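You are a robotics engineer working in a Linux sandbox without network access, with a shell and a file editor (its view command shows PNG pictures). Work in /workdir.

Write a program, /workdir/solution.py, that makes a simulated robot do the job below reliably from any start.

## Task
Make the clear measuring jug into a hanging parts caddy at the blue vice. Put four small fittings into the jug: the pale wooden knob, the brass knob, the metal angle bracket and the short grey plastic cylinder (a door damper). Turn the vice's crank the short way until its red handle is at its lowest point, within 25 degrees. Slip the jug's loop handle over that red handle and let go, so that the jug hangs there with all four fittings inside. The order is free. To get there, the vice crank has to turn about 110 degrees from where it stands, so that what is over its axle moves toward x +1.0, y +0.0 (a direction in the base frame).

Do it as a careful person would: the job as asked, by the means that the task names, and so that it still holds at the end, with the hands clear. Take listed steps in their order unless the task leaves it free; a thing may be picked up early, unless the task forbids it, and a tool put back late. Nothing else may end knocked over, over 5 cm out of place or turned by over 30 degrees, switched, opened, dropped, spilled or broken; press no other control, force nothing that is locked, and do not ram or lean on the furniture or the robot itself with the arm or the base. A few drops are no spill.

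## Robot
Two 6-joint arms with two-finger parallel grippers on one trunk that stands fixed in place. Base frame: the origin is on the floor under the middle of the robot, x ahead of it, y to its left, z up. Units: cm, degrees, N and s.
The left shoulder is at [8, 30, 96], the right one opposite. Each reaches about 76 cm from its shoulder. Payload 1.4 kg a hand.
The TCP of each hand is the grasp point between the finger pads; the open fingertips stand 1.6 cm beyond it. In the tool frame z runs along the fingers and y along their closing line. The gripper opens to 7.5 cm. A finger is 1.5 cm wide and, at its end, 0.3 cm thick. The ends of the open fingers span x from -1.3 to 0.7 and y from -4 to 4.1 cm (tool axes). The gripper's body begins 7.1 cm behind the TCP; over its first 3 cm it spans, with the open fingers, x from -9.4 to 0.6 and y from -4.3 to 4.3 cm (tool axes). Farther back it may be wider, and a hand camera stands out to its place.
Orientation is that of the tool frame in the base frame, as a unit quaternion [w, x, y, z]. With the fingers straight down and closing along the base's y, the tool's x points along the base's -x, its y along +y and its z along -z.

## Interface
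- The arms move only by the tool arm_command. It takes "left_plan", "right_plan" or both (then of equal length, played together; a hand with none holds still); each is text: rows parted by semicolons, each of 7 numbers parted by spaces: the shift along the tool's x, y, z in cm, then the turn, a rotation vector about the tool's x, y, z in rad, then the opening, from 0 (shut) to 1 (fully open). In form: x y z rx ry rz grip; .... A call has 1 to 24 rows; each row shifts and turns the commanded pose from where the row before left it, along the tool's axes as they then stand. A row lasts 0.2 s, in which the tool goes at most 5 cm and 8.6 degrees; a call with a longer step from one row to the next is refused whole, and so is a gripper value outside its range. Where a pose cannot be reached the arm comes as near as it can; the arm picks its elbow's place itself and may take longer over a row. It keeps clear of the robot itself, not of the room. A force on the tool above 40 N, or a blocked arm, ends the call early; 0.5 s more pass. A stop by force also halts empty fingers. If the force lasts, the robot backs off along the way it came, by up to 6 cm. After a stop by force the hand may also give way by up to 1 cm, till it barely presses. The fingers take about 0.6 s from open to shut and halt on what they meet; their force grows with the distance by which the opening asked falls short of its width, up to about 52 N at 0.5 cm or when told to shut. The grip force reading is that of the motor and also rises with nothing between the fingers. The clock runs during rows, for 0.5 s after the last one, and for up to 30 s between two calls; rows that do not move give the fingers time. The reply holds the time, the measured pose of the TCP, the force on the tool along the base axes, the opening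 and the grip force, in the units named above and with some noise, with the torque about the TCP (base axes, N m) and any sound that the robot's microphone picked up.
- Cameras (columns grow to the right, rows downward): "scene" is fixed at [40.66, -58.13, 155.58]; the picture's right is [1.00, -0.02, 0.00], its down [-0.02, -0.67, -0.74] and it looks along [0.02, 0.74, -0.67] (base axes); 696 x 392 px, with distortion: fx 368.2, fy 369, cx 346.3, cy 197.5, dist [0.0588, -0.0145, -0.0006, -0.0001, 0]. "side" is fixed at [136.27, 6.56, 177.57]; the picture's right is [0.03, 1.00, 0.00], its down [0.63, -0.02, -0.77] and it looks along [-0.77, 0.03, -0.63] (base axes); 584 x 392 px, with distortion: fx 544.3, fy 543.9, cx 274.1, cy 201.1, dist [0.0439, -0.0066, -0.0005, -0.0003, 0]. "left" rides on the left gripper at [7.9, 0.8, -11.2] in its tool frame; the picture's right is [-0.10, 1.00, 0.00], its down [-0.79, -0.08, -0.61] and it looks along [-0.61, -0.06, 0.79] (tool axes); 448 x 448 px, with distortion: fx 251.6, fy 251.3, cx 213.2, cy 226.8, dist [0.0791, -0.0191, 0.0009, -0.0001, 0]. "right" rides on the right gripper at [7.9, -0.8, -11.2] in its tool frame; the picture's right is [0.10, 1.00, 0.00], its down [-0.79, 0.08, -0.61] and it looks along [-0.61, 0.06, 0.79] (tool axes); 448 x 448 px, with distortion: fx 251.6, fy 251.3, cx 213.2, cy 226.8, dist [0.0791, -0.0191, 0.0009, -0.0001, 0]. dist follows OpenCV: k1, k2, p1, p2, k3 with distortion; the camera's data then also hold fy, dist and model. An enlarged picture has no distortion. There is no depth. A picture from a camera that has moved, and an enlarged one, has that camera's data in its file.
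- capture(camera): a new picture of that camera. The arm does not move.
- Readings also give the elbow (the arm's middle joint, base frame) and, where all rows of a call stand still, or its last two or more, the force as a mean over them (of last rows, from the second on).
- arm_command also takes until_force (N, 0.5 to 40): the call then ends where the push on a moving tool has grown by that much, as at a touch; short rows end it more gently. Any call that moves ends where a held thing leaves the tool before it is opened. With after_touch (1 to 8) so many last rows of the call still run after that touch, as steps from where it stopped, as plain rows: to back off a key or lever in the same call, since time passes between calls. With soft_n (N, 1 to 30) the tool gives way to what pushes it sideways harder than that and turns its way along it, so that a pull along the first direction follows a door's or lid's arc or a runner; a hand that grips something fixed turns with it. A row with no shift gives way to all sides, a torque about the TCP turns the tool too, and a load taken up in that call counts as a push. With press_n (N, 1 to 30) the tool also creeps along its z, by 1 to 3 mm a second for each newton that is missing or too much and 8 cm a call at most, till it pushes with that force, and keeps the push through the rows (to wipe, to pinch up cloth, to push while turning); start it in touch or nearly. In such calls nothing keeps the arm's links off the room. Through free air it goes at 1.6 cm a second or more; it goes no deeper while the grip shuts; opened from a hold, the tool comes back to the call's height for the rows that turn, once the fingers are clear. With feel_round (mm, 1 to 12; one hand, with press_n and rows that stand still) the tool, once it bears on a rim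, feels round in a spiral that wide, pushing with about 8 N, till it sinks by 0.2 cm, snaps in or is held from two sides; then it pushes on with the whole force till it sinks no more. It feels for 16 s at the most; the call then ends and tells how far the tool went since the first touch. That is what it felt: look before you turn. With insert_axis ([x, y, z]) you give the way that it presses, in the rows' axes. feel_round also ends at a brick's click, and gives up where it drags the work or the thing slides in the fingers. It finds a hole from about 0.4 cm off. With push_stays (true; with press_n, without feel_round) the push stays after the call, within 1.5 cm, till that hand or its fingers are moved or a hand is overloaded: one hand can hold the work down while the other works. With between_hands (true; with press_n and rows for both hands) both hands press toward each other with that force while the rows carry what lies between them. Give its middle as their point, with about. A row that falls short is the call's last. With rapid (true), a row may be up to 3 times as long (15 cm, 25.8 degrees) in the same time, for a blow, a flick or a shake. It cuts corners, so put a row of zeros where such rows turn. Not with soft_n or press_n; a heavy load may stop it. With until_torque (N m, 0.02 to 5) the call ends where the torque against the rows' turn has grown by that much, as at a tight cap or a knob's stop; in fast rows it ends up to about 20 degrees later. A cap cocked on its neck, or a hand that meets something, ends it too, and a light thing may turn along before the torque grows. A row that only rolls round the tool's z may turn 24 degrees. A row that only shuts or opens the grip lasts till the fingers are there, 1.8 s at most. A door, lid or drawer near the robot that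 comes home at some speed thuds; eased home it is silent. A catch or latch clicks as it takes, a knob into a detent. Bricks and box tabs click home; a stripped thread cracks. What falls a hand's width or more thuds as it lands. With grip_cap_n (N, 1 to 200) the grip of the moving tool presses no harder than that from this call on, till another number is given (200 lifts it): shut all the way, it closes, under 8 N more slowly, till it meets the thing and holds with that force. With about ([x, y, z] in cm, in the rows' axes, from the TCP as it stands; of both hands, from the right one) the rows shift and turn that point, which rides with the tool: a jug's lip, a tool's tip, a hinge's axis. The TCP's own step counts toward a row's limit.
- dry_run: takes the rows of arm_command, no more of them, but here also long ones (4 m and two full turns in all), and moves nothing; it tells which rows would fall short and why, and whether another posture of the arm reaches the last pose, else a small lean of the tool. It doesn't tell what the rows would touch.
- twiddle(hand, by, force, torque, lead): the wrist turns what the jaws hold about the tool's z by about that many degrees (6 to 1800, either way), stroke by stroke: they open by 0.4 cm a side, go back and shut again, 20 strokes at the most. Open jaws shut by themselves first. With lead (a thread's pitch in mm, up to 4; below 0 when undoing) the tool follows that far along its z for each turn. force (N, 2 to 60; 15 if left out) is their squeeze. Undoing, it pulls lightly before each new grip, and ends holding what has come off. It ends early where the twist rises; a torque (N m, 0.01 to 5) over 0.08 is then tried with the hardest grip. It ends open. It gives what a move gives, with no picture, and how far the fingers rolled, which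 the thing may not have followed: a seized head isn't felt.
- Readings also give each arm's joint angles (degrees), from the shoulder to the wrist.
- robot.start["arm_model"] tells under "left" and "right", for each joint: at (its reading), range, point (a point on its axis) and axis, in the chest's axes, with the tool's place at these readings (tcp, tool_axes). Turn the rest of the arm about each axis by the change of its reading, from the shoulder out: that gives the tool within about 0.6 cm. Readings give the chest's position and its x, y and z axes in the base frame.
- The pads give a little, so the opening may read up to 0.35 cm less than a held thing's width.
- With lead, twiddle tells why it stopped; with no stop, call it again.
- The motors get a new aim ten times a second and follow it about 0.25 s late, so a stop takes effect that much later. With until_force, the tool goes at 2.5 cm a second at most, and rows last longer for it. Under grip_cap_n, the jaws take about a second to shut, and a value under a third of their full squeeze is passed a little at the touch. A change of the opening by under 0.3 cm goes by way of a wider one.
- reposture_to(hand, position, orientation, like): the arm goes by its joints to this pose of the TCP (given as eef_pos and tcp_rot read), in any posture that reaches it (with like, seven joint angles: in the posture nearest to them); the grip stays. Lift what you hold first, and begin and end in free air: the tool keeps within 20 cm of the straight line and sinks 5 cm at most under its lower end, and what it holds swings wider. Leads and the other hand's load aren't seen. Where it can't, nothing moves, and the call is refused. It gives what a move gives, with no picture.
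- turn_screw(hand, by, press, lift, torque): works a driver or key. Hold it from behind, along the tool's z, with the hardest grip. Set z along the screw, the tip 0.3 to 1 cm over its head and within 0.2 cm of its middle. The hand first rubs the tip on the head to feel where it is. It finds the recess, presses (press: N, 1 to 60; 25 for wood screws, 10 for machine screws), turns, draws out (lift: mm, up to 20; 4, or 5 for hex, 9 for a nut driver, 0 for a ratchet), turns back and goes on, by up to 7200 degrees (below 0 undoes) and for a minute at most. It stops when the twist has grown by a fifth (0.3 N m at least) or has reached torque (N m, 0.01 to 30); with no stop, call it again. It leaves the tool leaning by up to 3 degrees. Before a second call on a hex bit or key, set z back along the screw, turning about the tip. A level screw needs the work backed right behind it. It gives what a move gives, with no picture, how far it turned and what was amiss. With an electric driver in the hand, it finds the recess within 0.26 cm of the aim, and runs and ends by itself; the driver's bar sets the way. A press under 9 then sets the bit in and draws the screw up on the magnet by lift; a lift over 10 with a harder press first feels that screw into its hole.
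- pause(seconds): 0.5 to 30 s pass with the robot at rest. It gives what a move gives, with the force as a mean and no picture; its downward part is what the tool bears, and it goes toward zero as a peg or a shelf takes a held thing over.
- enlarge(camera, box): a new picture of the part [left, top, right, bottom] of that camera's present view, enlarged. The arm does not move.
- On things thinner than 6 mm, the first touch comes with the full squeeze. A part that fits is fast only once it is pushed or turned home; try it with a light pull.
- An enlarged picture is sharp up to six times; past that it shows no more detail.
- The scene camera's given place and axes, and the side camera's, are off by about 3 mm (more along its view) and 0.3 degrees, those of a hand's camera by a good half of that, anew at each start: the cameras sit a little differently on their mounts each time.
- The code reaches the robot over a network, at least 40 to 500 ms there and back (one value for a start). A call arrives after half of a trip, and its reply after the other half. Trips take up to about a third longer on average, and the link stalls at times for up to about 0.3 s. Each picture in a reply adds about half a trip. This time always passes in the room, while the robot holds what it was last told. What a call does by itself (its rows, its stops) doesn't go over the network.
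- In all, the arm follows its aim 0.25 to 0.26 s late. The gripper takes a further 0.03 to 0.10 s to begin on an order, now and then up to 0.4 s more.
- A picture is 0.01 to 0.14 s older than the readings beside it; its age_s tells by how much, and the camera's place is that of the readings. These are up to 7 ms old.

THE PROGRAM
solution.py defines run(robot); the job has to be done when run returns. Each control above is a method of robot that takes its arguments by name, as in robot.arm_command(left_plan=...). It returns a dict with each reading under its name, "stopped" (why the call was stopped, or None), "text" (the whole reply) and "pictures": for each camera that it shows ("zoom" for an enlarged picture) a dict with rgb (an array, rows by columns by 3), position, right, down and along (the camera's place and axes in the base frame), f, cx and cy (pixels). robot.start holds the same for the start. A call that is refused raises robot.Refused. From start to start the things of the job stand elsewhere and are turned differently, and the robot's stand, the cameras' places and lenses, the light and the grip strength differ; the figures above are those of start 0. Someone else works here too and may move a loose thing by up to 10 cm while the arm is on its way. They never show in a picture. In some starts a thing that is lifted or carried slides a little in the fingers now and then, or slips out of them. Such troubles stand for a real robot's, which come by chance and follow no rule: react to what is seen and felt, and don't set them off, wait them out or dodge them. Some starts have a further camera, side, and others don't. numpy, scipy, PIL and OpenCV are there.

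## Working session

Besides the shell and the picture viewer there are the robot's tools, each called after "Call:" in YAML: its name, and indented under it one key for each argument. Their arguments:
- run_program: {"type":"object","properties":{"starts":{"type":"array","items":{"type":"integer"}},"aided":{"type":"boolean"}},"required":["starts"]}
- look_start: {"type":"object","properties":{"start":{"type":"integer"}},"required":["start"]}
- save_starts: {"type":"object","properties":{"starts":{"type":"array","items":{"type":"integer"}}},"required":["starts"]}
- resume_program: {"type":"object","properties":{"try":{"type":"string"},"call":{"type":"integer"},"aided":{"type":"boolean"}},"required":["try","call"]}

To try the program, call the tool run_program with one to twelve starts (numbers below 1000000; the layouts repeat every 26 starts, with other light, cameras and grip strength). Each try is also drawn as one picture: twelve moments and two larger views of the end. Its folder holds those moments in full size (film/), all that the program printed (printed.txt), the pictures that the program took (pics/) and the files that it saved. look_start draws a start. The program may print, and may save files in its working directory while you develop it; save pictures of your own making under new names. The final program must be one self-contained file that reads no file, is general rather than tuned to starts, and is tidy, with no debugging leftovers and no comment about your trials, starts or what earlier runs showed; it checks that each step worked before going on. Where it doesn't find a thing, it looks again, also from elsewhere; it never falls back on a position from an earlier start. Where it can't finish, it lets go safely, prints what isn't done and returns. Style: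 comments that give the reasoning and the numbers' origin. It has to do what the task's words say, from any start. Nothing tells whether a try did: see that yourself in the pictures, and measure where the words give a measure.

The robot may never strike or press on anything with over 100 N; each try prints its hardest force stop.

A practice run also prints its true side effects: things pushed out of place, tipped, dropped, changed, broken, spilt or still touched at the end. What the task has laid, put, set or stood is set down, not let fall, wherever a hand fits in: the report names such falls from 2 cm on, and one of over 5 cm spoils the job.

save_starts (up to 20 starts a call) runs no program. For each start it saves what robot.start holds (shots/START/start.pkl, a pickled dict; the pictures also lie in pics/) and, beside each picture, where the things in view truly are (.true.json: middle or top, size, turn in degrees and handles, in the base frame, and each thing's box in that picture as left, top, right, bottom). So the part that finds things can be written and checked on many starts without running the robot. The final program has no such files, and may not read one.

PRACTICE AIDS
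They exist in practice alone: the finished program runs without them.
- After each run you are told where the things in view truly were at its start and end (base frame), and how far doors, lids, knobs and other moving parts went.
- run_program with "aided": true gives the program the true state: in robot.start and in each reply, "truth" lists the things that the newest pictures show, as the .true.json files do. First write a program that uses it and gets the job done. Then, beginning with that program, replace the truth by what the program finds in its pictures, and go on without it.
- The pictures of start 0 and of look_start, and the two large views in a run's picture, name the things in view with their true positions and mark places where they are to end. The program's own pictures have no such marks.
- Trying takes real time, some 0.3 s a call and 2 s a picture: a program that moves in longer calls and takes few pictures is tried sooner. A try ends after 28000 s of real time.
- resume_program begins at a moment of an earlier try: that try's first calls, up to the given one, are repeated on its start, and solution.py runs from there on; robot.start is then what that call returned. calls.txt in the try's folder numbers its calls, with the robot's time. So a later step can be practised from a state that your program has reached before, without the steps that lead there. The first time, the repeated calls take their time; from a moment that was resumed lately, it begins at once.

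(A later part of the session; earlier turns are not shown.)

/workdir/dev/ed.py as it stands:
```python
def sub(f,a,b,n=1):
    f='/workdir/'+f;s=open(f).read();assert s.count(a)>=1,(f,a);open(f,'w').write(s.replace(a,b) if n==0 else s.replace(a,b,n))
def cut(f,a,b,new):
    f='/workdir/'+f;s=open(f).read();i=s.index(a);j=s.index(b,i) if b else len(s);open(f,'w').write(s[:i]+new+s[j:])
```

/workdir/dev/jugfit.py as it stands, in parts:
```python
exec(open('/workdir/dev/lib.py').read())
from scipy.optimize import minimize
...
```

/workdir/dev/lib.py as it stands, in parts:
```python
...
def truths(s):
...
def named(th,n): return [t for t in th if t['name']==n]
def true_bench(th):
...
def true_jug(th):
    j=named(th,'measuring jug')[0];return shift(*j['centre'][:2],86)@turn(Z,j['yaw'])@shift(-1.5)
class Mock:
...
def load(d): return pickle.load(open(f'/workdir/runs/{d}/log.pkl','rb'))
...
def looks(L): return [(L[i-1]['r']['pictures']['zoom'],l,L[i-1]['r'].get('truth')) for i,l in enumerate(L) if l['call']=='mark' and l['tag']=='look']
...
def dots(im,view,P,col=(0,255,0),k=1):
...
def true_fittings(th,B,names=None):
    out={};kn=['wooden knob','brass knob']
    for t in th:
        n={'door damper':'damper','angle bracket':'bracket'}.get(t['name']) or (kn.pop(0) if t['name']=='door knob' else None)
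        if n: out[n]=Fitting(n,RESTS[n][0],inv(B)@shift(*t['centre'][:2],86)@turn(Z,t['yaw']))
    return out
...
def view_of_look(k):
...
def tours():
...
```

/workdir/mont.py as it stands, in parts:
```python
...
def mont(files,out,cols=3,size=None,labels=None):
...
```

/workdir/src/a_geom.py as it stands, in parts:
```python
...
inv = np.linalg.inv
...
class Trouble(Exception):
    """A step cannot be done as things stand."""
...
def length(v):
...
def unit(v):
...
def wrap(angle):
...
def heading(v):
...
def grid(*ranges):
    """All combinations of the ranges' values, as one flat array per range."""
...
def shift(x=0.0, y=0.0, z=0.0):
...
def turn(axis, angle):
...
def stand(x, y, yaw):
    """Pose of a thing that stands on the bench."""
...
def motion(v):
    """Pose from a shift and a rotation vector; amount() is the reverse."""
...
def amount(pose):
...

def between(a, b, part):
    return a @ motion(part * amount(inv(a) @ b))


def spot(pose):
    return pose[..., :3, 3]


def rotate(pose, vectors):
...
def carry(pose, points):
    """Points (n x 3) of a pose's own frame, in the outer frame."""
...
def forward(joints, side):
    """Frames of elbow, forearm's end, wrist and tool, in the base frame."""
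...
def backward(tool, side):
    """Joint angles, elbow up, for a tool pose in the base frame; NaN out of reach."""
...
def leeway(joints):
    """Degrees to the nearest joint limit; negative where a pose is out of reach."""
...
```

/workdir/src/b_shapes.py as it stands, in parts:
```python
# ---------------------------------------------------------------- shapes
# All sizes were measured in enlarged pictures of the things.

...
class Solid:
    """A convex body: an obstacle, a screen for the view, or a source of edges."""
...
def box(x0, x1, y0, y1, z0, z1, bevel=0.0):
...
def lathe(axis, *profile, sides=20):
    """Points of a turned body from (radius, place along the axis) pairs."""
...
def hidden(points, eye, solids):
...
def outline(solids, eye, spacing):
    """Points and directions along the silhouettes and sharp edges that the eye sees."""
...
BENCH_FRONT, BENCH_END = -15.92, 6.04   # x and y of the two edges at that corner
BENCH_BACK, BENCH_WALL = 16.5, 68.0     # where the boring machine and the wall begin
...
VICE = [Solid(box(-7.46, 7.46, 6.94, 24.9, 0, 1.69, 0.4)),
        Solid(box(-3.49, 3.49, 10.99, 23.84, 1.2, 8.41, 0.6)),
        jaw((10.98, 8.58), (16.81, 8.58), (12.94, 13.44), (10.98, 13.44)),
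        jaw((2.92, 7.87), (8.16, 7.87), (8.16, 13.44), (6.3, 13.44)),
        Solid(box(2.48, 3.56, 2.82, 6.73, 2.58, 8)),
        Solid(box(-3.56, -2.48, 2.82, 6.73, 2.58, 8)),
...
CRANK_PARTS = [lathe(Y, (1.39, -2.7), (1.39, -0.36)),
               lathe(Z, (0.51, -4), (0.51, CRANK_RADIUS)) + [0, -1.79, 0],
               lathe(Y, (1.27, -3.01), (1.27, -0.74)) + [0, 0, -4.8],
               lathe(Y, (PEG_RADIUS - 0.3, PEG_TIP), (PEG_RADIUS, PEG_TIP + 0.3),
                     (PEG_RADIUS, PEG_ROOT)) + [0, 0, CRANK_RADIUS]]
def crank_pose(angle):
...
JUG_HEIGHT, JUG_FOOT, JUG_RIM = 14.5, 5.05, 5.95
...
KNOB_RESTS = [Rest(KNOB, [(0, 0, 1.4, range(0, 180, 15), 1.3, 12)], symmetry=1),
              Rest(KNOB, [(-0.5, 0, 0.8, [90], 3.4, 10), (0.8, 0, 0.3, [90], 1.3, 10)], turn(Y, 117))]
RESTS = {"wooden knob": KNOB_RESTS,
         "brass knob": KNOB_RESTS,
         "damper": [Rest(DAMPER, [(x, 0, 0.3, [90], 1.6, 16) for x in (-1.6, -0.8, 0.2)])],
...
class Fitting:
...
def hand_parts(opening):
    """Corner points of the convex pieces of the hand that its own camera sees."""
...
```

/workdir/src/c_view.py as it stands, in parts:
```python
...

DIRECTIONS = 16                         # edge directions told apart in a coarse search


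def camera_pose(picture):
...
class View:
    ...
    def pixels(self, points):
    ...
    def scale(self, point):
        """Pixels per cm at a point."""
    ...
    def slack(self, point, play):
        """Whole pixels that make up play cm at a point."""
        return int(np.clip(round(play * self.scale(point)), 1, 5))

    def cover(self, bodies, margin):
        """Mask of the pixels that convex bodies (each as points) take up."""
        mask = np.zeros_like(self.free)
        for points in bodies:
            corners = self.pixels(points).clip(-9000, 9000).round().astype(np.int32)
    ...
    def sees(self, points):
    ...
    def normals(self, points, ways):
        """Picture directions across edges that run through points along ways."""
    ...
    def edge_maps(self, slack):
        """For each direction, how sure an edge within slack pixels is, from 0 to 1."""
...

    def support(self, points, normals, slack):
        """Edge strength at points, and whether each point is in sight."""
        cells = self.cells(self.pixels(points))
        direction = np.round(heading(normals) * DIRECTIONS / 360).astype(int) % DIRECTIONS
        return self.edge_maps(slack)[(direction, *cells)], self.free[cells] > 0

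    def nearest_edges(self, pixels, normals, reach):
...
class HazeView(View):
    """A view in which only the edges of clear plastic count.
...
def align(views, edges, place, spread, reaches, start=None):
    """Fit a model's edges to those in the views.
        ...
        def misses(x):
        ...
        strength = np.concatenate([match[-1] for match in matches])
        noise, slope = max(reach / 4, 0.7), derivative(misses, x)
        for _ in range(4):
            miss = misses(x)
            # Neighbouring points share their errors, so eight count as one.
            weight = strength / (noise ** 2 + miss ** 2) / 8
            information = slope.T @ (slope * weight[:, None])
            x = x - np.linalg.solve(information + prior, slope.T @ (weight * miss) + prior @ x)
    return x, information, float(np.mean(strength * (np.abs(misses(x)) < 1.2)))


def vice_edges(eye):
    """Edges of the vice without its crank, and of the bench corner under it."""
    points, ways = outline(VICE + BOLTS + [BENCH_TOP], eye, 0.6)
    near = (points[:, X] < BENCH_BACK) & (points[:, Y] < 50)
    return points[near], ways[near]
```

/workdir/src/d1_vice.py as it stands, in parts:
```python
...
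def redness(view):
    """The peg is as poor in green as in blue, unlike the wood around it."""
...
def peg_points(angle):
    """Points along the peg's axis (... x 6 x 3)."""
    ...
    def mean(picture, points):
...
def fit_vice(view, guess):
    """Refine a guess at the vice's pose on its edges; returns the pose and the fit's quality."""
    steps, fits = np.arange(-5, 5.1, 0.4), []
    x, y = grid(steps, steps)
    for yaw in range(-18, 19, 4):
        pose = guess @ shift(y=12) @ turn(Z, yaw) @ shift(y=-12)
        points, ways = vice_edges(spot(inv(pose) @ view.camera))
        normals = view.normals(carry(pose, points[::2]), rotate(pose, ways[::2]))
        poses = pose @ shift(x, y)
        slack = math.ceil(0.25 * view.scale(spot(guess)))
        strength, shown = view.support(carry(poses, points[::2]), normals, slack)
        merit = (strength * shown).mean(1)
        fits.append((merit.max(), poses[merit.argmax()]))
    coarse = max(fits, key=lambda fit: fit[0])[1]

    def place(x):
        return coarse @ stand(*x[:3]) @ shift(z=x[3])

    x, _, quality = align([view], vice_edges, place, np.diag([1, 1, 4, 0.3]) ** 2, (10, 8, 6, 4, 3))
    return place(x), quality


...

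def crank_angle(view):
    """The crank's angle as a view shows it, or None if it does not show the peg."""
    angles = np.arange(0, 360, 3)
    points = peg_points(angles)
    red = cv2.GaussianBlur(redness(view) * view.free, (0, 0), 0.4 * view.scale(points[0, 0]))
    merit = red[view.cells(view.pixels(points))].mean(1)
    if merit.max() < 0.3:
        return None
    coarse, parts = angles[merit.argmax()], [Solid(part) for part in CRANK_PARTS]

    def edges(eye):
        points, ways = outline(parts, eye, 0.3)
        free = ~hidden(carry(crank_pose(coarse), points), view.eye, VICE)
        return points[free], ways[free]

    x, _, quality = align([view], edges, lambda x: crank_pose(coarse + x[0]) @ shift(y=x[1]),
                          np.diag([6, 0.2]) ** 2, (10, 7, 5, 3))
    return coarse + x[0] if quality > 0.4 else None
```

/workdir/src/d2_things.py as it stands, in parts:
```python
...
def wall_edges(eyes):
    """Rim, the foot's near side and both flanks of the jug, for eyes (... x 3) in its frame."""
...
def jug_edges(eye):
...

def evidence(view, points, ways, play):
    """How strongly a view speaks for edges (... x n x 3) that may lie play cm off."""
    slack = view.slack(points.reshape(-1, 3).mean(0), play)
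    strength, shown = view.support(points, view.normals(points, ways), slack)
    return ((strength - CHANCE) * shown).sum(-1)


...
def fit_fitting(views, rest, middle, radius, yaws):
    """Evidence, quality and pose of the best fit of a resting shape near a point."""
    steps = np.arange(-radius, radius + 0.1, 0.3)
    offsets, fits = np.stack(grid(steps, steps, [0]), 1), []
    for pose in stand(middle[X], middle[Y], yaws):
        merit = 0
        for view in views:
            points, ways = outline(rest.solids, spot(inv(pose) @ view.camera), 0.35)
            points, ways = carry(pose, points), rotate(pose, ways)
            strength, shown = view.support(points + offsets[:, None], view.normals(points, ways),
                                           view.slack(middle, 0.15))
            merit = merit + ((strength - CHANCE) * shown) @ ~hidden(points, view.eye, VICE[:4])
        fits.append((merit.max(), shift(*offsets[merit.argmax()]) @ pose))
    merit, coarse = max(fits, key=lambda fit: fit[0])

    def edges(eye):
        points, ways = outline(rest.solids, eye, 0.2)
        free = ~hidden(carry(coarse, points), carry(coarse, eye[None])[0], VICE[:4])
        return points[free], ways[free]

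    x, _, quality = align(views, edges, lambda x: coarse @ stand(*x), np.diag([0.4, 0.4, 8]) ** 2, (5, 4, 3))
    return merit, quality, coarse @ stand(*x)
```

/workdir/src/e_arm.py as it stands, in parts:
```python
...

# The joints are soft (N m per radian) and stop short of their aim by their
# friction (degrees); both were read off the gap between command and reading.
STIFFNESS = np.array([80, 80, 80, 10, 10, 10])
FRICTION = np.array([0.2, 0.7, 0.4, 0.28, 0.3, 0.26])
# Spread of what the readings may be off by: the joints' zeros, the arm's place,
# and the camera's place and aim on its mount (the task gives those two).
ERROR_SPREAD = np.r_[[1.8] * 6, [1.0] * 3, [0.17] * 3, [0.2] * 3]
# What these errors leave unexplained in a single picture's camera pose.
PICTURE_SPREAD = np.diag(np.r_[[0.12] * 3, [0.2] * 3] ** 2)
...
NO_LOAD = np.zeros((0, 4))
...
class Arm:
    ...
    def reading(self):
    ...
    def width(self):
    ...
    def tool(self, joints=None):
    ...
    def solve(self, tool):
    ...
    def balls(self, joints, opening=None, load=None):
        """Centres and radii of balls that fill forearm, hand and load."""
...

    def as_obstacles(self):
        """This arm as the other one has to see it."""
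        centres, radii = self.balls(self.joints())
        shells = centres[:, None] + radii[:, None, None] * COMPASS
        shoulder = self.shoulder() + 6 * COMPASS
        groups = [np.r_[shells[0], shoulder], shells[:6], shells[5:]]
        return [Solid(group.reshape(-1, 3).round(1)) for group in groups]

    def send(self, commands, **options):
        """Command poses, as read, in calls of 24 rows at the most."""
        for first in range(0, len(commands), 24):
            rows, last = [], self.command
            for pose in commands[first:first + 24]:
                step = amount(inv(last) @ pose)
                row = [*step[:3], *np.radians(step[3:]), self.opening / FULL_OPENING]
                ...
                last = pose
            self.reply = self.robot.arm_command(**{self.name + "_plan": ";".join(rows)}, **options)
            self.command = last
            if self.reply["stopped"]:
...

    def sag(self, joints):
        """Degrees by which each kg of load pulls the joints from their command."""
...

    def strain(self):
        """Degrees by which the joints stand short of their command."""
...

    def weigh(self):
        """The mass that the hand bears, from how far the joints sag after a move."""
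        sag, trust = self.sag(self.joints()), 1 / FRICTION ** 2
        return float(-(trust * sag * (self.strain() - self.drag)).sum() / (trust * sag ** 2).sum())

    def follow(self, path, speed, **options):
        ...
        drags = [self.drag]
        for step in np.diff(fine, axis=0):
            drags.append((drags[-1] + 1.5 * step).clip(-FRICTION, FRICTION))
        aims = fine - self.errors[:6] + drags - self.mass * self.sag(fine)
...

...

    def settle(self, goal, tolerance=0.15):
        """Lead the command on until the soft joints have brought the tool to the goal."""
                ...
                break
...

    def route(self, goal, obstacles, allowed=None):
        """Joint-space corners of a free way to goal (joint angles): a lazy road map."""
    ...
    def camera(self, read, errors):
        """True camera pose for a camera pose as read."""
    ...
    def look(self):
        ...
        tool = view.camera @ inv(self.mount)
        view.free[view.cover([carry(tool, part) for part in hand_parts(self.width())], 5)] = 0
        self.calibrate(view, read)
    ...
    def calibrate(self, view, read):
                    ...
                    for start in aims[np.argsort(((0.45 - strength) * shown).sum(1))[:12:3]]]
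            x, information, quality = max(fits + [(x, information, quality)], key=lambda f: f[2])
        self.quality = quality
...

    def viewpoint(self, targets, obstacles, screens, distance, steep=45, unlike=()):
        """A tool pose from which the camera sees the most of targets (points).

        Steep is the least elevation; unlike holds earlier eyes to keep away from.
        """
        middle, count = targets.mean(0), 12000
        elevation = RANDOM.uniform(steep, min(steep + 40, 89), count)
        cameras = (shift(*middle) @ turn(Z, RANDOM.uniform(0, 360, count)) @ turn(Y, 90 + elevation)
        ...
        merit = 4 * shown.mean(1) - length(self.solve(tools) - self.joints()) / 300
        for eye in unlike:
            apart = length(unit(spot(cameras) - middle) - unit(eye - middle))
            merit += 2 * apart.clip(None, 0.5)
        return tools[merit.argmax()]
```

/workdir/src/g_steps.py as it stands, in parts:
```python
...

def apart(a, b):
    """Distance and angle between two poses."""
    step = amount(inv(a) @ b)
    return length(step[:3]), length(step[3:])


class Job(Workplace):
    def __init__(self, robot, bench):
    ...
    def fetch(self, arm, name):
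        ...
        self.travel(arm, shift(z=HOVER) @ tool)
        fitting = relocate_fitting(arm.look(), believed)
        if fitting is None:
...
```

```bash
cd /workdir; cp -r src /tmp/src_old; python3 - <<'E'
exec(open('/workdir/dev/ed.py').read())
# ---- view
sub('src/c_view.py','''        """Whole pixels that make up play cm at a point."""
        return int(np.clip(round(play * self.scale(point)), 1, 5))
''','''        """Whole pixels that make up play cm at a point."""
        return int(np.clip(round(play * self.scale(point)), 1, 8))

    def reaches(self, point, *plays):
        """Search ranges in pixels for edges that may lie so many cm off."""
        return [int(np.clip(round(play * self.scale(point)), 3, 20)) for play in plays]
''')
sub('src/c_view.py','''    def support(self, points, normals, slack):
        """Edge strength at points, and whether each point is in sight."""
        cells = self.cells(self.pixels(points))
        direction = np.round(heading(normals) * DIRECTIONS / 360).astype(int) % DIRECTIONS
        return self.edge_maps(slack)[(direction, *cells)], self.free[cells] > 0
''','''    def evidence(self, points, normals, slack):
        """How strongly the picture speaks for edges (... x n x 3); what it can't show counts 0."""
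        cells = self.cells(self.pixels(points))
        direction = np.round(heading(normals) * DIRECTIONS / 360).astype(int) % DIRECTIONS
        return ((self.edge_maps(slack)[(direction, *cells)] - CHANCE) * self.free[cells]).sum(-1)

    def merits(self, edges, poses, slack):
        """Evidence for a model at poses that are all much like the middle one."""
        pose = poses[len(poses) // 2]
        points, ways = edges(spot(inv(pose) @ self.camera))
        return self.evidence(carry(poses, points), self.normals(carry(pose, points), rotate(pose, ways)),
                             slack)
''')
sub('src/c_view.py','''coarse search
''','''coarse search
CHANCE = 0.45                           # an edge less sure than this speaks against a fit
''')
sub('src/c_view.py','(np.abs(misses(x)) < 1.2)','(np.abs(misses(x)) < 0.4 * reach)')
sub('src/c_view.py','''def vice_edges''','''def unhidden(edges, pose, screens):
    """The edges of a model near pose, less those behind screens."""
    def seen(eye):
        points, ways = edges(eye)
        free = ~hidden(carry(pose, points), spot(pose @ shift(*eye)), screens)
        return points[free], ways[free]
    return seen


def vice_edges''')
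# ---- vice
cut('src/d1_vice.py','''        points, ways = vice_edges(spot(inv(pose) @ view.camera))''','''        fits.append((merit.max()''','''        poses = pose @ shift(x, y)
        merit = view.merits(vice_edges, poses, view.slack(spot(guess), 0.3))
''')
cut('src/d1_vice.py','def crank_angle',None,'''def crank_angle(view, near=None):
    """The crank's angle as a view shows it, or None; the view is then made true at the crank."""
    if near is None:
        angles = np.arange(0, 360, 3)
        points = peg_points(angles)
        red = cv2.GaussianBlur(redness(view) * view.free, (0, 0), 0.4 * view.scale(points[0, 0]))
        near = angles[red[view.cells(view.pixels(points))].mean(1).argmax()]
    parts = [Solid(part) for part in CRANK_PARTS]
    edges = unhidden(lambda eye: outline(parts, eye, 0.25), crank_pose(near), VICE)
    x, information, quality = align(
        [view], edges, lambda x: shift(*x[:3]) @ crank_pose(near + x[3]), np.diag([0.25] * 3 + [6]) ** 2,
        view.reaches(spot(crank_pose(0)), 0.9, 0.6, 0.4, 0.25, 0.2))
    view.quality = quality
    if quality < 0.45 or information[3, 3] < 0.3:
        return None
    view.camera = shift(*-x[:3]) @ view.camera
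    return near + x[3]
''')
# ---- things
cut('src/d2_things.py','CHANCE','BALL = ','')
cut('src/d2_things.py','def evidence(',None,'''def fit_standing_jug(view, place):
    """Pose and quality of the fit to a jug that stands near place; the camera's height may be off."""
    def pose(x):
        return place @ stand(*x[:3]) @ shift(z=x[3])

    reaches = view.reaches(spot(place @ shift(z=JUG_HEIGHT)), 0.7, 0.5, 0.3, 0.25)
    x, _, quality = align([view], jug_edges, pose, np.diag([0.6, 0.6, 4, 0.3]) ** 2, reaches)
    return place @ stand(*x[:3]), quality


def locate_jug(view):
    """The standing jug's pose, or None; and whether the view settles which way its handle points."""
    view = HazeView(view)
    places = shift(*grid(np.arange(BENCH_FRONT + 2, BENCH_BACK - 3, 0.5), np.arange(14, BENCH_WALL - 4, 0.5)))
    points, ways = wall_edges(view.eye - spot(places))
    points = carry(places, points)
    slack = view.slack(points.mean((0, 1)), 0.25)
    place = places[view.evidence(points, view.normals(points, ways), slack).argmax()]
    x = align([view], wall_edges, lambda x: place @ shift(*x), np.diag([0.6, 0.6]) ** 2, (8, 5, 4))[0]
    yaws = np.arange(0, 360, 4)
    poses = place @ stand(*x, yaws)
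    merit = np.array([view.merits(handle_edges, pose[None], slack)[0] for pose in poses])
    rival = merit[np.abs(wrap(yaws - yaws[merit.argmax()])) > 20].max()
    pose, quality = fit_standing_jug(view, poses[merit.argmax()])
    shown = view.sees(carry(pose, jug_edges(spot(inv(pose) @ view.camera))[0])).mean()
    view.note = (quality, shown, merit.max(), rival)
    if quality < 0.5 or shown < 0.45:
        return None, False
    return pose, merit.max() > max(rival, 2) + 7


def relocate_jug(view, believed):
    """The pose of a jug that stands within 1.5 cm of where it is believed to, or None."""
    view, steps = HazeView(view), np.linspace(-1.5, 1.5, 13)
    places = shift(*grid(steps, steps, [-0.4, 0, 0.4])) @ believed
    slack = view.slack(spot(believed @ shift(z=JUG_HEIGHT)), 0.2)
    best = places[view.merits(jug_edges, places, slack).argmax()]
    pose, quality = fit_standing_jug(view, best @ shift(z=-best[Z, 3]))
    view.note = (quality,)
    return pose if quality > 0.4 else None


def track_jug(views, believed, pivot, screens):
    """The pose of a jug that is held or hung at pivot and may have swung about that frame's y."""
    views, steps = [HazeView(view) for view in views], np.linspace(-1.2, 1.2, 7)
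    edges = unhidden(jug_edges, believed, screens)
    fits = []
    for swing in range(-24, 25, 3):
        poses = shift(*grid(steps, steps, steps)) @ pivot @ turn(Y, swing) @ inv(pivot) @ believed
        merit = sum(view.merits(edges, poses, view.slack(spot(believed), 0.25)) for view in views)
        # Of two fits that are about as good, the nearer one is the likelier.
        merit -= 3 * length(spot(poses - poses[len(poses) // 2])) ** 2 + (swing / 10) ** 2
        fits.append((merit.max(), poses[merit.argmax()]))
    coarse = max(fits, key=lambda fit: fit[0])[1]

    def place(x):
        return pivot @ motion(x[:6]) @ inv(pivot) @ coarse @ turn(Z, x[6])

    spread = np.diag([0.4, 0.4, 0.4, 1.5, 3, 1.5, 4]) ** 2
    x, _, quality = align(views, edges, place, spread, (8, 6, 5, 4, 3, 3))
    track_jug.note = (quality,)
    return place(x) if quality > 0.3 else None


# ---------------------------------------------------------------- finding the fittings

SURE_FIT = 0.7                          # share of its outline that a fitting has to show


def busy_spots(view, jug):
    """Places on the bench where a view shows more than its plain top, busiest first."""
    xs, ys = np.arange(BENCH_FRONT, BENCH_BACK, 0.5), np.arange(BENCH_END, BENCH_WALL, 0.5)
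    points = np.stack(grid(xs, ys, [0.7]), 1)
    top = box(BENCH_FRONT + 0.5, BENCH_BACK, BENCH_END + 0.5, BENCH_WALL, 0, 0)
    screens = [s.points for s in VICE] + [carry(jug, lathe(Z, (JUG_FOOT, 0), (JUG_RIM, JUG_HEIGHT)))]
    plain = view.cover([top], 0) & ~view.cover(screens, 3) & (view.free > 0)
    steps = [length(cv2.Sobel(view.tones, -1, *order, scale=0.25)) for order in ((1, 0), (0, 1))]
    busy = cv2.blur((np.hypot(*steps) - 0.05).clip(0, 0.15) * plain, (5, 5))
    busy = busy[view.cells(view.pixels(points))] * view.sees(points)
    busy = cv2.GaussianBlur(busy.reshape(len(xs), -1), (0, 0), 2.5).ravel()
    # From farther than 45 cm a fitting takes up too few pixels to be told.
    busy[length(points - view.eye) > 45] = 0
    spots = []
    while len(spots) < 10 and busy.max() > 0.003:
        spots.append(points[busy.argmax()])
        busy[length(points - spots[-1]) < 3.5] = 0
    return spots


def fit_fitting(view, rest, middle, radius):
    """The best pose of a resting shape near a point, and the share of its outline that is met."""
    def whole(eye):
        return outline(rest.solids, eye, 0.25)

    steps, fits = np.arange(-radius, radius + 0.1, 0.3), []
    places = shift(*grid(middle[X] + steps, middle[Y] + steps))
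    for yaw in range(0, rest.symmetry, 10):
        poses = places @ turn(Z, yaw)
        edges = unhidden(whole, poses[len(poses) // 2], VICE[:4])
        merit = view.merits(edges, poses, view.slack(middle, 0.15))
        fits.append((merit.max(), poses[merit.argmax()]))
    coarse = max(fits, key=lambda fit: fit[0])[1]
    edges, eye = unhidden(whole, coarse, VICE[:4]), spot(inv(coarse) @ view.camera)
    x, _, quality = align([view], edges, lambda x: coarse @ stand(*x), np.diag([0.4, 0.4, 8]) ** 2,
                          view.reaches(middle, 0.5, 0.35, 0.25, 0.2))
    shown = view.sees(carry(coarse, edges(eye)[0])).sum() / len(whole(eye)[0])
    return coarse @ stand(*x), quality * min(shown + 0.15, 1)


def locate_fittings(view, wanted, jug, taken):
    """Those of the wanted fittings that a view shows, away from the taken places (points)."""
    found, taken = {}, list(taken)

    def vacant(point):
        return (length(point - spot(jug)) > JUG_FOOT + 0.5
                and all(length((point - other)[:2]) > 2.2 for other in taken))

    spots = busy_spots(view, jug)
    for kinds in (slice(0, 1), slice(1, None)):
        rests = {rest for name in wanted if name not in found for rest in RESTS[name][kinds]}
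        fits = [(*fit_fitting(view, rest, middle, 2.4), rest)
                for middle in spots if vacant(middle) for rest in rests]
        for pose, share, rest in sorted(fits, key=lambda fit: -fit[1]):
            names = [name for name in wanted if name not in found and rest in RESTS[name]]
            if share > SURE_FIT and names and vacant(spot(pose)):
                found[names[0]] = Fitting(names[0], rest, pose)
                found[names[0]].share = share
                taken.append(spot(pose))
    return found
''')
sub('src/b_shapes.py','''RESTS = {"wooden knob": KNOB_RESTS,
         "brass knob": KNOB_RESTS,''','''# The wooden and the brass knob have one shape and both go in, so they need not be told apart.
RESTS = {"first knob": KNOB_RESTS,
         "second knob": KNOB_RESTS,''')
sub('dev/lib.py',"['wooden knob','brass knob']","['first knob','second knob']")
# ---- arm
cut('src/e_arm.py','# The joints are soft','# Spread of','''# The joints are soft (N m per radian) and stop short of their aim by their
# friction (degrees), which grows with the hand's lever about them (per cm).
# All were read off the gap between command and reading.
STIFFNESS = np.array([80, 80, 80, 10, 10, 10])
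FRICTION = np.array([0.2, 0.1, 0.1, 0.28, 0.3, 0.27])
FRICTION_RISE = np.array([0, 0.017, 0.015, 0.025, 0.025, 0])
HAND_CENTRE = np.array([-3, 0, -10])
''')
cut('src/e_arm.py','    def as_obstacles','        shells =','''    def as_obstacles(self, tool=None):
        """This arm as the other one has to see it, now or at another tool pose."""
        centres, radii = self.balls(self.joints() if tool is None else self.solve(tool))
''')
sub('src/e_arm.py','''            self.reply = self.robot.arm_command(**{self.name + "_plan": ";".join(rows)}, **options)
''','''            try:
                self.reply = self.robot.arm_command(**{self.name + "_plan": ";".join(rows)})
            except self.robot.Refused as refusal:
                raise Trouble(f"the {self.name} arm refused a move: {refusal}") from None
''')
cut('src/e_arm.py','    def sag(','    def strain','''    def levers(self, joints, point):
        """How far a point of the hand sinks (cm) for each radian of each joint."""
        probes = joints[..., None, :] + np.r_[np.zeros((1, 6)), 0.1 * np.eye(6)]
        height = spot(self.tool(probes) @ shift(*point))[..., Z]
        return (height[..., :1] - height[..., 1:]) / math.radians(0.1)

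    def sag(self, joints):
        """Degrees by which each kg of load pulls the joints from their command."""
        return np.degrees(9.81 * self.levers(joints, self.mass_centre) / 100 / STIFFNESS)

    def friction(self, joints):
        return FRICTION + FRICTION_RISE * np.abs(self.levers(joints, HAND_CENTRE)) * (1 + self.mass)

''')
sub('src/e_arm.py','1 / FRICTION ** 2','1 / self.friction(self.joints()) ** 2')
sub('src/e_arm.py','''        for step in np.diff(fine, axis=0):
            drags.append((drags[-1] + 1.5 * step).clip(-FRICTION, FRICTION))''','''        for step, friction in zip(np.diff(fine, axis=0), self.friction(fine)):
            drags.append((drags[-1] + 1.5 * step).clip(-friction, friction))''')
cut('src/e_arm.py','    def settle(','    def route','''    def nudge(self, goal):
        """A short move that keeps the lead which the command has now; returns the miss."""
        joints, aim = self.joints(), self.solve(goal)
        if leeway(aim) < -2:
            raise Trouble(f"the {self.name} arm cannot reach there")
        short, friction = aim - joints, self.friction(joints)
        # A joint that has to turn back must first be led across its friction.
        held = np.sign(short) * (self.strain() + self.mass * self.sag(joints))
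        slack = (0.8 * friction - held).clip(0, 1.6 * friction) * (short / 0.15).clip(-1, 1)
        self.drag = (self.drag + slack).clip(-friction, friction)
        step = amount(inv(self.tool()) @ goal)
        rows = 2 + math.ceil(max(length(step[:3]) / 0.5, length(step[3:]) / 2))
        parts = (1 - np.cos(np.linspace(0, np.pi, rows + 1)[1:, None])) / 2
        self.send(forward(backward(self.command, self.side) + parts * (short + slack), self.side)[-1])
        return length(spot(goal) - spot(self.tool()))

    def settle(self, goal, tolerance=0.15):
        """Lead the command on until the soft joints have brought the tool to the goal."""
        for _ in range(4):
            distance, angle = apart(self.tool(), goal)
            if distance < tolerance and angle < 1.2:
                break
            self.nudge(goal)

    def grip(self, opening):
        self.opening = opening
        self.send([self.command] * 3)

    def hold(self, load=NO_LOAD, mass=0.0):
        """Note what the hand now holds: balls in the tool frame, and its mass."""
        self.load, self.mass = load, mass
        self.mass_centre = load[:, :3].mean(0) if len(load) else np.zeros(3)

''')
for a in (', **options',): sub('src/e_arm.py',a,'',0)
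sub('src/e_arm.py','''        view.free[view.cover([carry(tool, part) for part in hand_parts(self.width())], 5)] = 0''','''        parts = hand_parts(self.width()) + [self.load[:, :3]] * (len(self.load) > 0)
        view.free[view.cover([carry(tool, part) for part in parts], 5)] = 0''')
cut('src/e_arm.py','''            strength, shown = view.support''','''            x, information, quality = max(''','''            merit = view.evidence(carry(poses @ inv(guess), points[::2]),
                                  view.normals(points[::2], ways[::2]), 3)
            fits = [align([view], vice_edges, place, spread, (14, 10, 8, 6, 4, 3, 3), start)
                    for start in aims[np.argsort(-merit)[:12:3]]]
''')
sub('src/e_arm.py','''distance, steep=45, unlike=()):''','''distance, steep, unlike=(), across=(0, 0, 0)):''')
sub('src/e_arm.py','''        Steep is the least elevation; unlike holds earlier eyes to keep away from.
''','''        Steep is the range of elevations, unlike holds earlier eyes to keep away
        from, and across is a direction that should not point at the camera.
''')
sub('src/e_arm.py','RANDOM.uniform(steep, min(steep + 40, 89), count)','RANDOM.uniform(*steep, count)')
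sub('src/e_arm.py','''        for eye in unlike:
            apart = length(unit(spot(cameras) - middle) - unit(eye - middle))
            merit += 2 * apart.clip(None, 0.5)
''','''        sides = unit(spot(cameras) - middle)
        merit -= 3 * (sides @ across) ** 2
        for eye in unlike:
            merit += 2 * length(sides - unit(eye - middle)).clip(None, 0.5)
''')
sub('src/a_geom.py','''def spot(pose)''','''def apart(a, b):
    """Distance and angle between two poses."""
    step = amount(inv(a) @ b)
    return length(step[:3]), length(step[3:])


def spot(pose)''')
sub('src/a_geom.py','''between(a, b, part):
    return a @ motion(part * amount(inv(a) @ b))


def apart''','''between(a, b, part):
    return a @ motion(part * amount(inv(a) @ b))


def apart''')
E
cat > /tmp/a.py <<'E'
exec(open('/workdir/dev/lib.py').read())
_H=HazeView.__init__
def H(s,v): _H(s,v);globals().update(LAST=s)
HazeView.__init__=H
for d in ['007_start14','008_start20','009_start0','009_start6']:
    L=load(d);J=None;B=None
    for k in looks(L):
        th=k[2] or []
        if B is None: B=true_bench(L[0]['r']['truth'])
        if not named(th,'measuring jug') or named(th,'measuring jug')[0]['tilt']>1 or named(th,'measuring jug')[0]['foot_top_z'][0]>86.1: continue
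        J=inv(B)@true_jug(th);v=view_of_look(k);dist=length(v.eye-spot(J@shift(z=14.5)))
        if dist>24 or k[1]['tool'][2,3]<15: continue
        row=f'{d} dist {dist:.0f} cal {v.calibrated}'
        for off in ((0,0,0),(.8,-.6,5),(3,0,0),(0,-3,0),(-2,3,20),(6,5,0)):
            P=relocate_jug(v,J@stand(*off));row+=' | %.2f '%LAST.note+('None' if P is None else str(amount(inv(J)@P)[[0,1,5]].round(1)))
        print(row)
for s in (0,6):
    L=load(f'009_start{s}')
    for i,l in enumerate(L):
        if l['call']=='mark' and l['tag']=='relocate':
            v=view_of_look((L[i-2]['r']['pictures']['zoom'],L[i-1],None));n=l['name'].replace('wooden','first').replace('brass','second');t=time.time()
            P,q=fit_fitting(v,RESTS[n][0],spot(l['true']),1.2);print(n,'%.2f'%q,amount(inv(l['true'])@P)[[0,1,5]],'%.1f'%(time.time()-t))
S=[]
for s in (0,6):
    K=looks(load(f'009_start{s}'));th=truths(s);S+=[(s,view_of_look(k),th) for k in K[2:4]]
S+=[(v.d,v,v.things) for v in tours()]
for s,v,th in S:
    B=true_bench(th);F=true_fittings(th,B);J=inv(B)@true_jug(th);t=time.time()
    G=locate_fittings(v,list(RESTS),J,[]);row=''
    for n,g in G.items():
        hit=[f for f in F.values() if f.rest is g.rest and length(spot(g.pose)-spot(f.pose))<.8 and (g.rest.symmetry==1 or apart(f.pose,g.pose)[1]<10)]
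        row+=f" {n[:3]} {g.share:.2f}"+('' if hit else f' FALSE{RESTS[n].index(g.rest)} {spot(g.pose)[:2].round()}')
    vis=sum((v.sees(f.points)&~hidden(f.points,v.eye,VICE)).mean()>.85 and length(v.eye-spot(f.pose))<45 for f in F.values())
    print(s,'visible',vis,'found',len(G),row,'%.1fs'%(time.time()-t))
E
python3 /tmp/a.py
```

```text
007_start14 dist 23 cal True | 0.87 [ 0.5 -0.1  0.8] | 0.66 [ 1.6 -0.3  2.4] | 0.80 [ 1.  -0.2  1.5] | 0.26 None | 0.22 None | 0.22 None
007_start14 dist 22 cal True | 0.81 [ 0.2 -0.1  0.2] | 0.63 [ 1.7 -0.3  2.8] | 0.82 [ 1.  -0.2  1.4] | 0.30 None | 0.24 None | 0.30 None
008_start20 dist 15 cal False | 0.93 [-0.4  0.3  0.7] | 0.85 [-0.2  0.2  1.2] | 0.76 [0.5 0.4 0.7] | 0.16 None | 0.33 None | 0.14 None
009_start0 dist 19 cal True | 0.64 [ 0.3 -0.1 -0.8] | 0.60 [ 0.3 -0.1  4.5] | 0.56 [ 0.5 -0.1 -0.3] | 0.26 None | 0.15 None | 0.32 None
009_start0 dist 20 cal True | 0.62 [ 0.2 -0.1 -0.7] | 0.45 [ 0.3 -0.1  2.3] | 0.55 [ 0.5 -0.1 -0.2] | 0.28 None | 0.13 None | 0.20 None
009_start0 dist 19 cal False | 0.88 [ 0.1 -0.  -0.2] | 0.85 [ 0.1 -0.1  0.1] | 0.87 [ 0.1 -0.  -0.2] | 0.86 [ 0.1 -0.1  0. ] | 0.22 None | 0.24 None
009_start0 dist 19 cal False | 0.89 [ 0.4 -0.2 -0.4] | 0.87 [ 0.4 -0.2 -0.3] | 0.90 [ 0.4 -0.2 -0.5] | 0.88 [ 0.4 -0.2 -0.3] | 0.21 None | 0.21 None
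009_start0 dist 18 cal False | 0.77 [ 0.2  0.1 -0.5] | 0.81 [ 0.1  0.  -0. ] | 0.78 [0.4 0.1 0.1] | 0.31 None | 0.18 None | 0.15 None
009_start0 dist 18 cal False | 0.81 [ 0.1  0.  -0.4] | 0.79 [0.4 0.1 0.1] | 0.78 [0.4 0.1 0.1] | 0.32 None | 0.18 None | 0.21 None
009_start0 dist 18 cal False | 0.81 [-0.1 -0.1 -0.2] | 0.80 [-0.  -0.1  0. ] | 0.16 None | 0.82 [-0.  -0.1 -0.1] | 0.28 None | 0.17 None
009_start0 dist 18 cal False | 0.86 [ 0.2 -0.2 -0.5] | 0.86 [ 0.2 -0.2 -0.4] | 0.33 None | 0.83 [ 0.2 -0.2 -0.4] | 0.28 None | 0.17 None
009_start0 dist 16 cal True | 0.40 [ 0.3  0.  -1. ] | 0.39 None | 0.23 None | 0.32 None | 0.21 None | 0.11 None
009_start6 dist 15 cal False | 0.88 [ 0.1  0.7 -0.7] | 0.73 [0.  0.7 5. ] | 0.34 None | 0.37 None | 0.34 None | 0.26 None
009_start6 dist 15 cal False | 0.82 [ 0.2  0.6 -1. ] | 0.69 [0.1 0.6 4.2] | 0.81 [ 0.3  0.5 -0.6] | 0.21 None | 0.25 None | 0.31 None
009_start6 dist 19 cal False | 0.76 [ 0.1  0.1 -0.1] | 0.62 [0.1 0.1 3.9] | 0.46 [ 0.8  0.3 -1.3] | 0.25 None | 0.28 None | 0.25 None
009_start6 dist 19 cal False | 0.85 [0.3 0.3 0.4] | 0.75 [0.3 0.3 4.4] | 0.86 [0.3 0.3 0.4] | 0.20 None | 0.27 None | 0.23 None
009_start6 dist 19 cal False | 0.84 [0.2 0.1 1. ] | 0.82 [0.1 0.1 1.7] | 0.83 [0.2 0.1 1. ] | 0.22 None | 0.17 None | 0.32 None
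009_start6 dist 19 cal False | 0.85 [0.2 0.3 1.1] | 0.78 [0.2 0.3 4.2] | 0.87 [0.2 0.3 1. ] | 0.14 None | 0.32 None | 0.30 None
009_start6 dist 18 cal True | 0.81 [0.3 0.1 0.7] | 0.79 [0.3 0.1 0.9] | 0.42 [ 1.2 -0.4  1.5] | 0.38 None | 0.34 None | 0.25 None
009_start6 dist 18 cal True | 0.80 [0.3 0.  0.6] | 0.80 [0.3 0.  0.9] | 0.37 None | 0.39 None | 0.33 None | 0.30 None
second knob 0.86 [ -0.31   0.07 -93.41] 0.2
first knob 0.87 [ 0.08 -0.3  15.7 ] 0.2
damper 0.92 [ 0.    0.32 -0.08] 0.2
bracket 0.97 [0.26 0.22 0.74] 0.2
bracket 0.90 [0.23 0.2  0.62] 0.3
bracket 0.79 [ -0.3   -0.4  -10.69] 0.3
first knob 0.82 [ -0.32  -0.   -56.76] 0.2
second knob 0.93 [ -0.34   0.04 -90.19] 0.2
0 visible 4 found 4  dam 0.97 bra 0.96 fir 0.91 sec 0.82 2.9s
0 visible 0 found 0  0.0s
6 visible 3 found 4  dam 0.99 bra 0.94 fir 0.90 sec 0.89 2.3s
6 visible 1 found 3  dam 0.96 fir 0.96 bra 0.91 2.8s
006_start10 visible 3 found 4  bra 0.98 fir 0.88 sec 0.88 dam 0.86 2.3s
006_start10 visible 3 found 3  dam 0.99 bra 0.92 fir 0.84 2.7s
006_start10 visible 1 found 2  fir 0.91 bra 0.82 3.0s
006_start10 visible 1 found 2  fir 0.90 bra 0.79 3.0s
006_start10 visible 4 found 4  dam 0.98 bra 0.91 fir 0.89 sec 0.81 2.2s
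006_start10 visible 3 found 4  bra 0.94 fir 0.91 sec 0.86 dam 0.77 FALSE0 [ 8. 36.] 2.3s
006_start10 visible 1 found 3  bra 0.97 fir 0.86 dam 0.70 FALSE0 [ 7. 37.] 3.0s
006_start10 visible 3 found 3  dam 0.91 bra 0.91 fir 0.90 2.9s
006_start10 visible 4 found 4  dam 0.94 bra 0.93 fir 0.92 sec 0.88 2.4s
006_start10 visible 4 found 4  dam 0.96 fir 0.91 bra 0.90 sec 0.88 2.6s
006_start10 visible 4 found 4  dam 0.96 bra 0.93 fir 0.89 sec 0.88 2.8s
006_start10 visible 1 found 1  fir 0.89 4.8s
006_start10 visible 3 found 3  dam 0.99 fir 0.93 bra 0.86 3.2s
006_start10 visible 1 found 3  fir 0.84 sec 0.84 bra 0.76 2.5s
006_start16 visible 3 found 4  dam 0.92 bra 0.88 fir 0.87 sec 0.78 2.4s
006_start16 visible 4 found 4  dam 0.97 fir 0.93 sec 0.92 bra 0.86 2.4s
006_start16 visible 3 found 3  dam 0.98 fir 0.92 bra 0.90 3.0s
006_start16 visible 0 found 0  2.8s
006_start16 visible 1 found 3  fir 0.87 dam 0.77 FALSE0 [-17.  11.] bra 0.70 3.7s
006_start16 visible 4 found 4  fir 0.93 sec 0.93 dam 0.91 bra 0.90 2.7s
006_start16 visible 0 found 1  dam 0.72 FALSE0 [-5.  6.] 2.7s
006_start16 visible 4 found 4  dam 0.98 fir 0.92 sec 0.90 bra 0.88 2.2s
006_start16 visible 1 found 2  fir 0.95 bra 0.70 FALSE0 [-10.  20.] 2.9s
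006_start16 visible 3 found 4  dam 0.93 fir 0.92 bra 0.92 sec 0.74 2.5s
006_start16 visible 3 found 4  fir 0.93 sec 0.87 bra 0.83 dam 0.78 2.2s
006_start16 visible 4 found 4  fir 0.92 sec 0.91 dam 0.91 bra 0.88 2.4s
006_start16 visible 1 found 1  fir 0.89 3.8s
006_start16 visible 3 found 4  dam 0.99 bra 0.94 fir 0.82 sec 0.72 2.4s
006_start4 visible 1 found 1  fir 0.85 3.0s
006_start4 visible 2 found 3  fir 0.93 sec 0.88 dam 0.71 3.7s
006_start4 visible 3 found 3  dam 0.95 fir 0.90 sec 0.80 4.0s
006_start4 visible 2 found 2  dam 0.96 fir 0.90 5.4s
006_start4 visible 1 found 1  fir 0.88 3.0s
006_start4 visible 3 found 4  fir 0.96 dam 0.95 sec 0.90 bra 0.87 2.4s
006_start4 visible 0 found 0  2.1s
006_start4 visible 0 found 0  0.0s
006_start4 visible 1 found 2  fir 0.87 dam 0.82 5.0s
006_start4 visible 3 found 4  dam 0.99 fir 0.97 bra 0.85 sec 0.82 2.4s
006_start4 visible 3 found 3  fir 0.92 bra 0.88 dam 0.81 2.9s
006_start4 visible 2 found 3  fir 0.94 sec 0.87 dam 0.86 3.7s
006_start4 visible 2 found 3  fir 0.84 sec 0.83 dam 0.81 3.8s
006_start4 visible 2 found 3  dam 0.99 fir 0.97 sec 0.79 3.7s
006_start7 visible 4 found 4  fir 0.90 dam 0.90 sec 0.86 bra 0.85 2.3s
006_start7 visible 4 found 4  dam 0.95 fir 0.94 bra 0.85 sec 0.79 2.2s
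006_start7 visible 2 found 3  fir 0.78 bra 0.78 dam 0.74 3.6s
006_start7 visible 3 found 4  dam 0.91 bra 0.90 fir 0.71 sec 0.71 2.7s
006_start7 visible 3 found 3  dam 0.97 fir 0.90 bra 0.86 3.0s
006_start7 visible 4 found 4  dam 1.00 fir 0.90 bra 0.81 sec 0.81 2.9s
006_start7 visible 3 found 3  dam 0.92 fir 0.85 bra 0.83 3.6s
006_start7 visible 4 found 4  dam 0.98 fir 0.87 bra 0.83 sec 0.79 3.0s
006_start7 visible 3 found 3  dam 0.96 bra 0.86 fir 0.83 4.2s
006_start7 visible 4 found 3  dam 0.97 fir 0.87 sec 0.85 4.6s
006_start7 visible 2 found 3  fir 0.87 dam 0.79 bra 0.78 4.2s
006_start7 visible 4 found 3  dam 0.94 fir 0.93 bra 0.89 4.2s
```

```bash
cd /workdir; cat > /tmp/a.py <<'E'
exec(open('/workdir/dev/lib.py').read())
ims=[]
for d in ['007_start14','009_start0']:
    L=load(d);B=true_bench(L[0]['r']['truth']);S=[]
    for k in looks(L):
        th=k[2] or []
        if not named(th,'measuring jug') or named(th,'measuring jug')[0]['tilt']>1 or named(th,'measuring jug')[0]['foot_top_z'][0]>86.1: continue
        J=inv(B)@true_jug(th);v=view_of_look(k);dist=length(v.eye-spot(J@shift(z=14.5)))
        if dist>24 or k[1]['tool'][2,3]<15: continue
        S.append((v,J))
    v,J=S[0] if d[2]=='7' else S[-1]
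    h=HazeView(v);im=cv2.cvtColor(((h.tones-h.tones.min())/np.ptp(h.tones)*400-100).clip(0,255).astype(np.uint8),cv2.COLOR_GRAY2BGR)
    im=cv2.resize(im,None,fx=1.5,fy=1.5);ims.append(im.copy())
    for off,c in (((0,0,0),(0,255,0)),((.8,-.6,5),(0,0,255))):
        P=relocate_jug(v,J@stand(*off))
        if P is not None: dots(im,v,carry(P,jug_edges(spot(inv(P)@v.camera))[0]),c,1.5001)
    ims.append(im)
mont(ims,'v/a.png',2)
E
python3 /tmp/a.py
```

```text
(no output)
```

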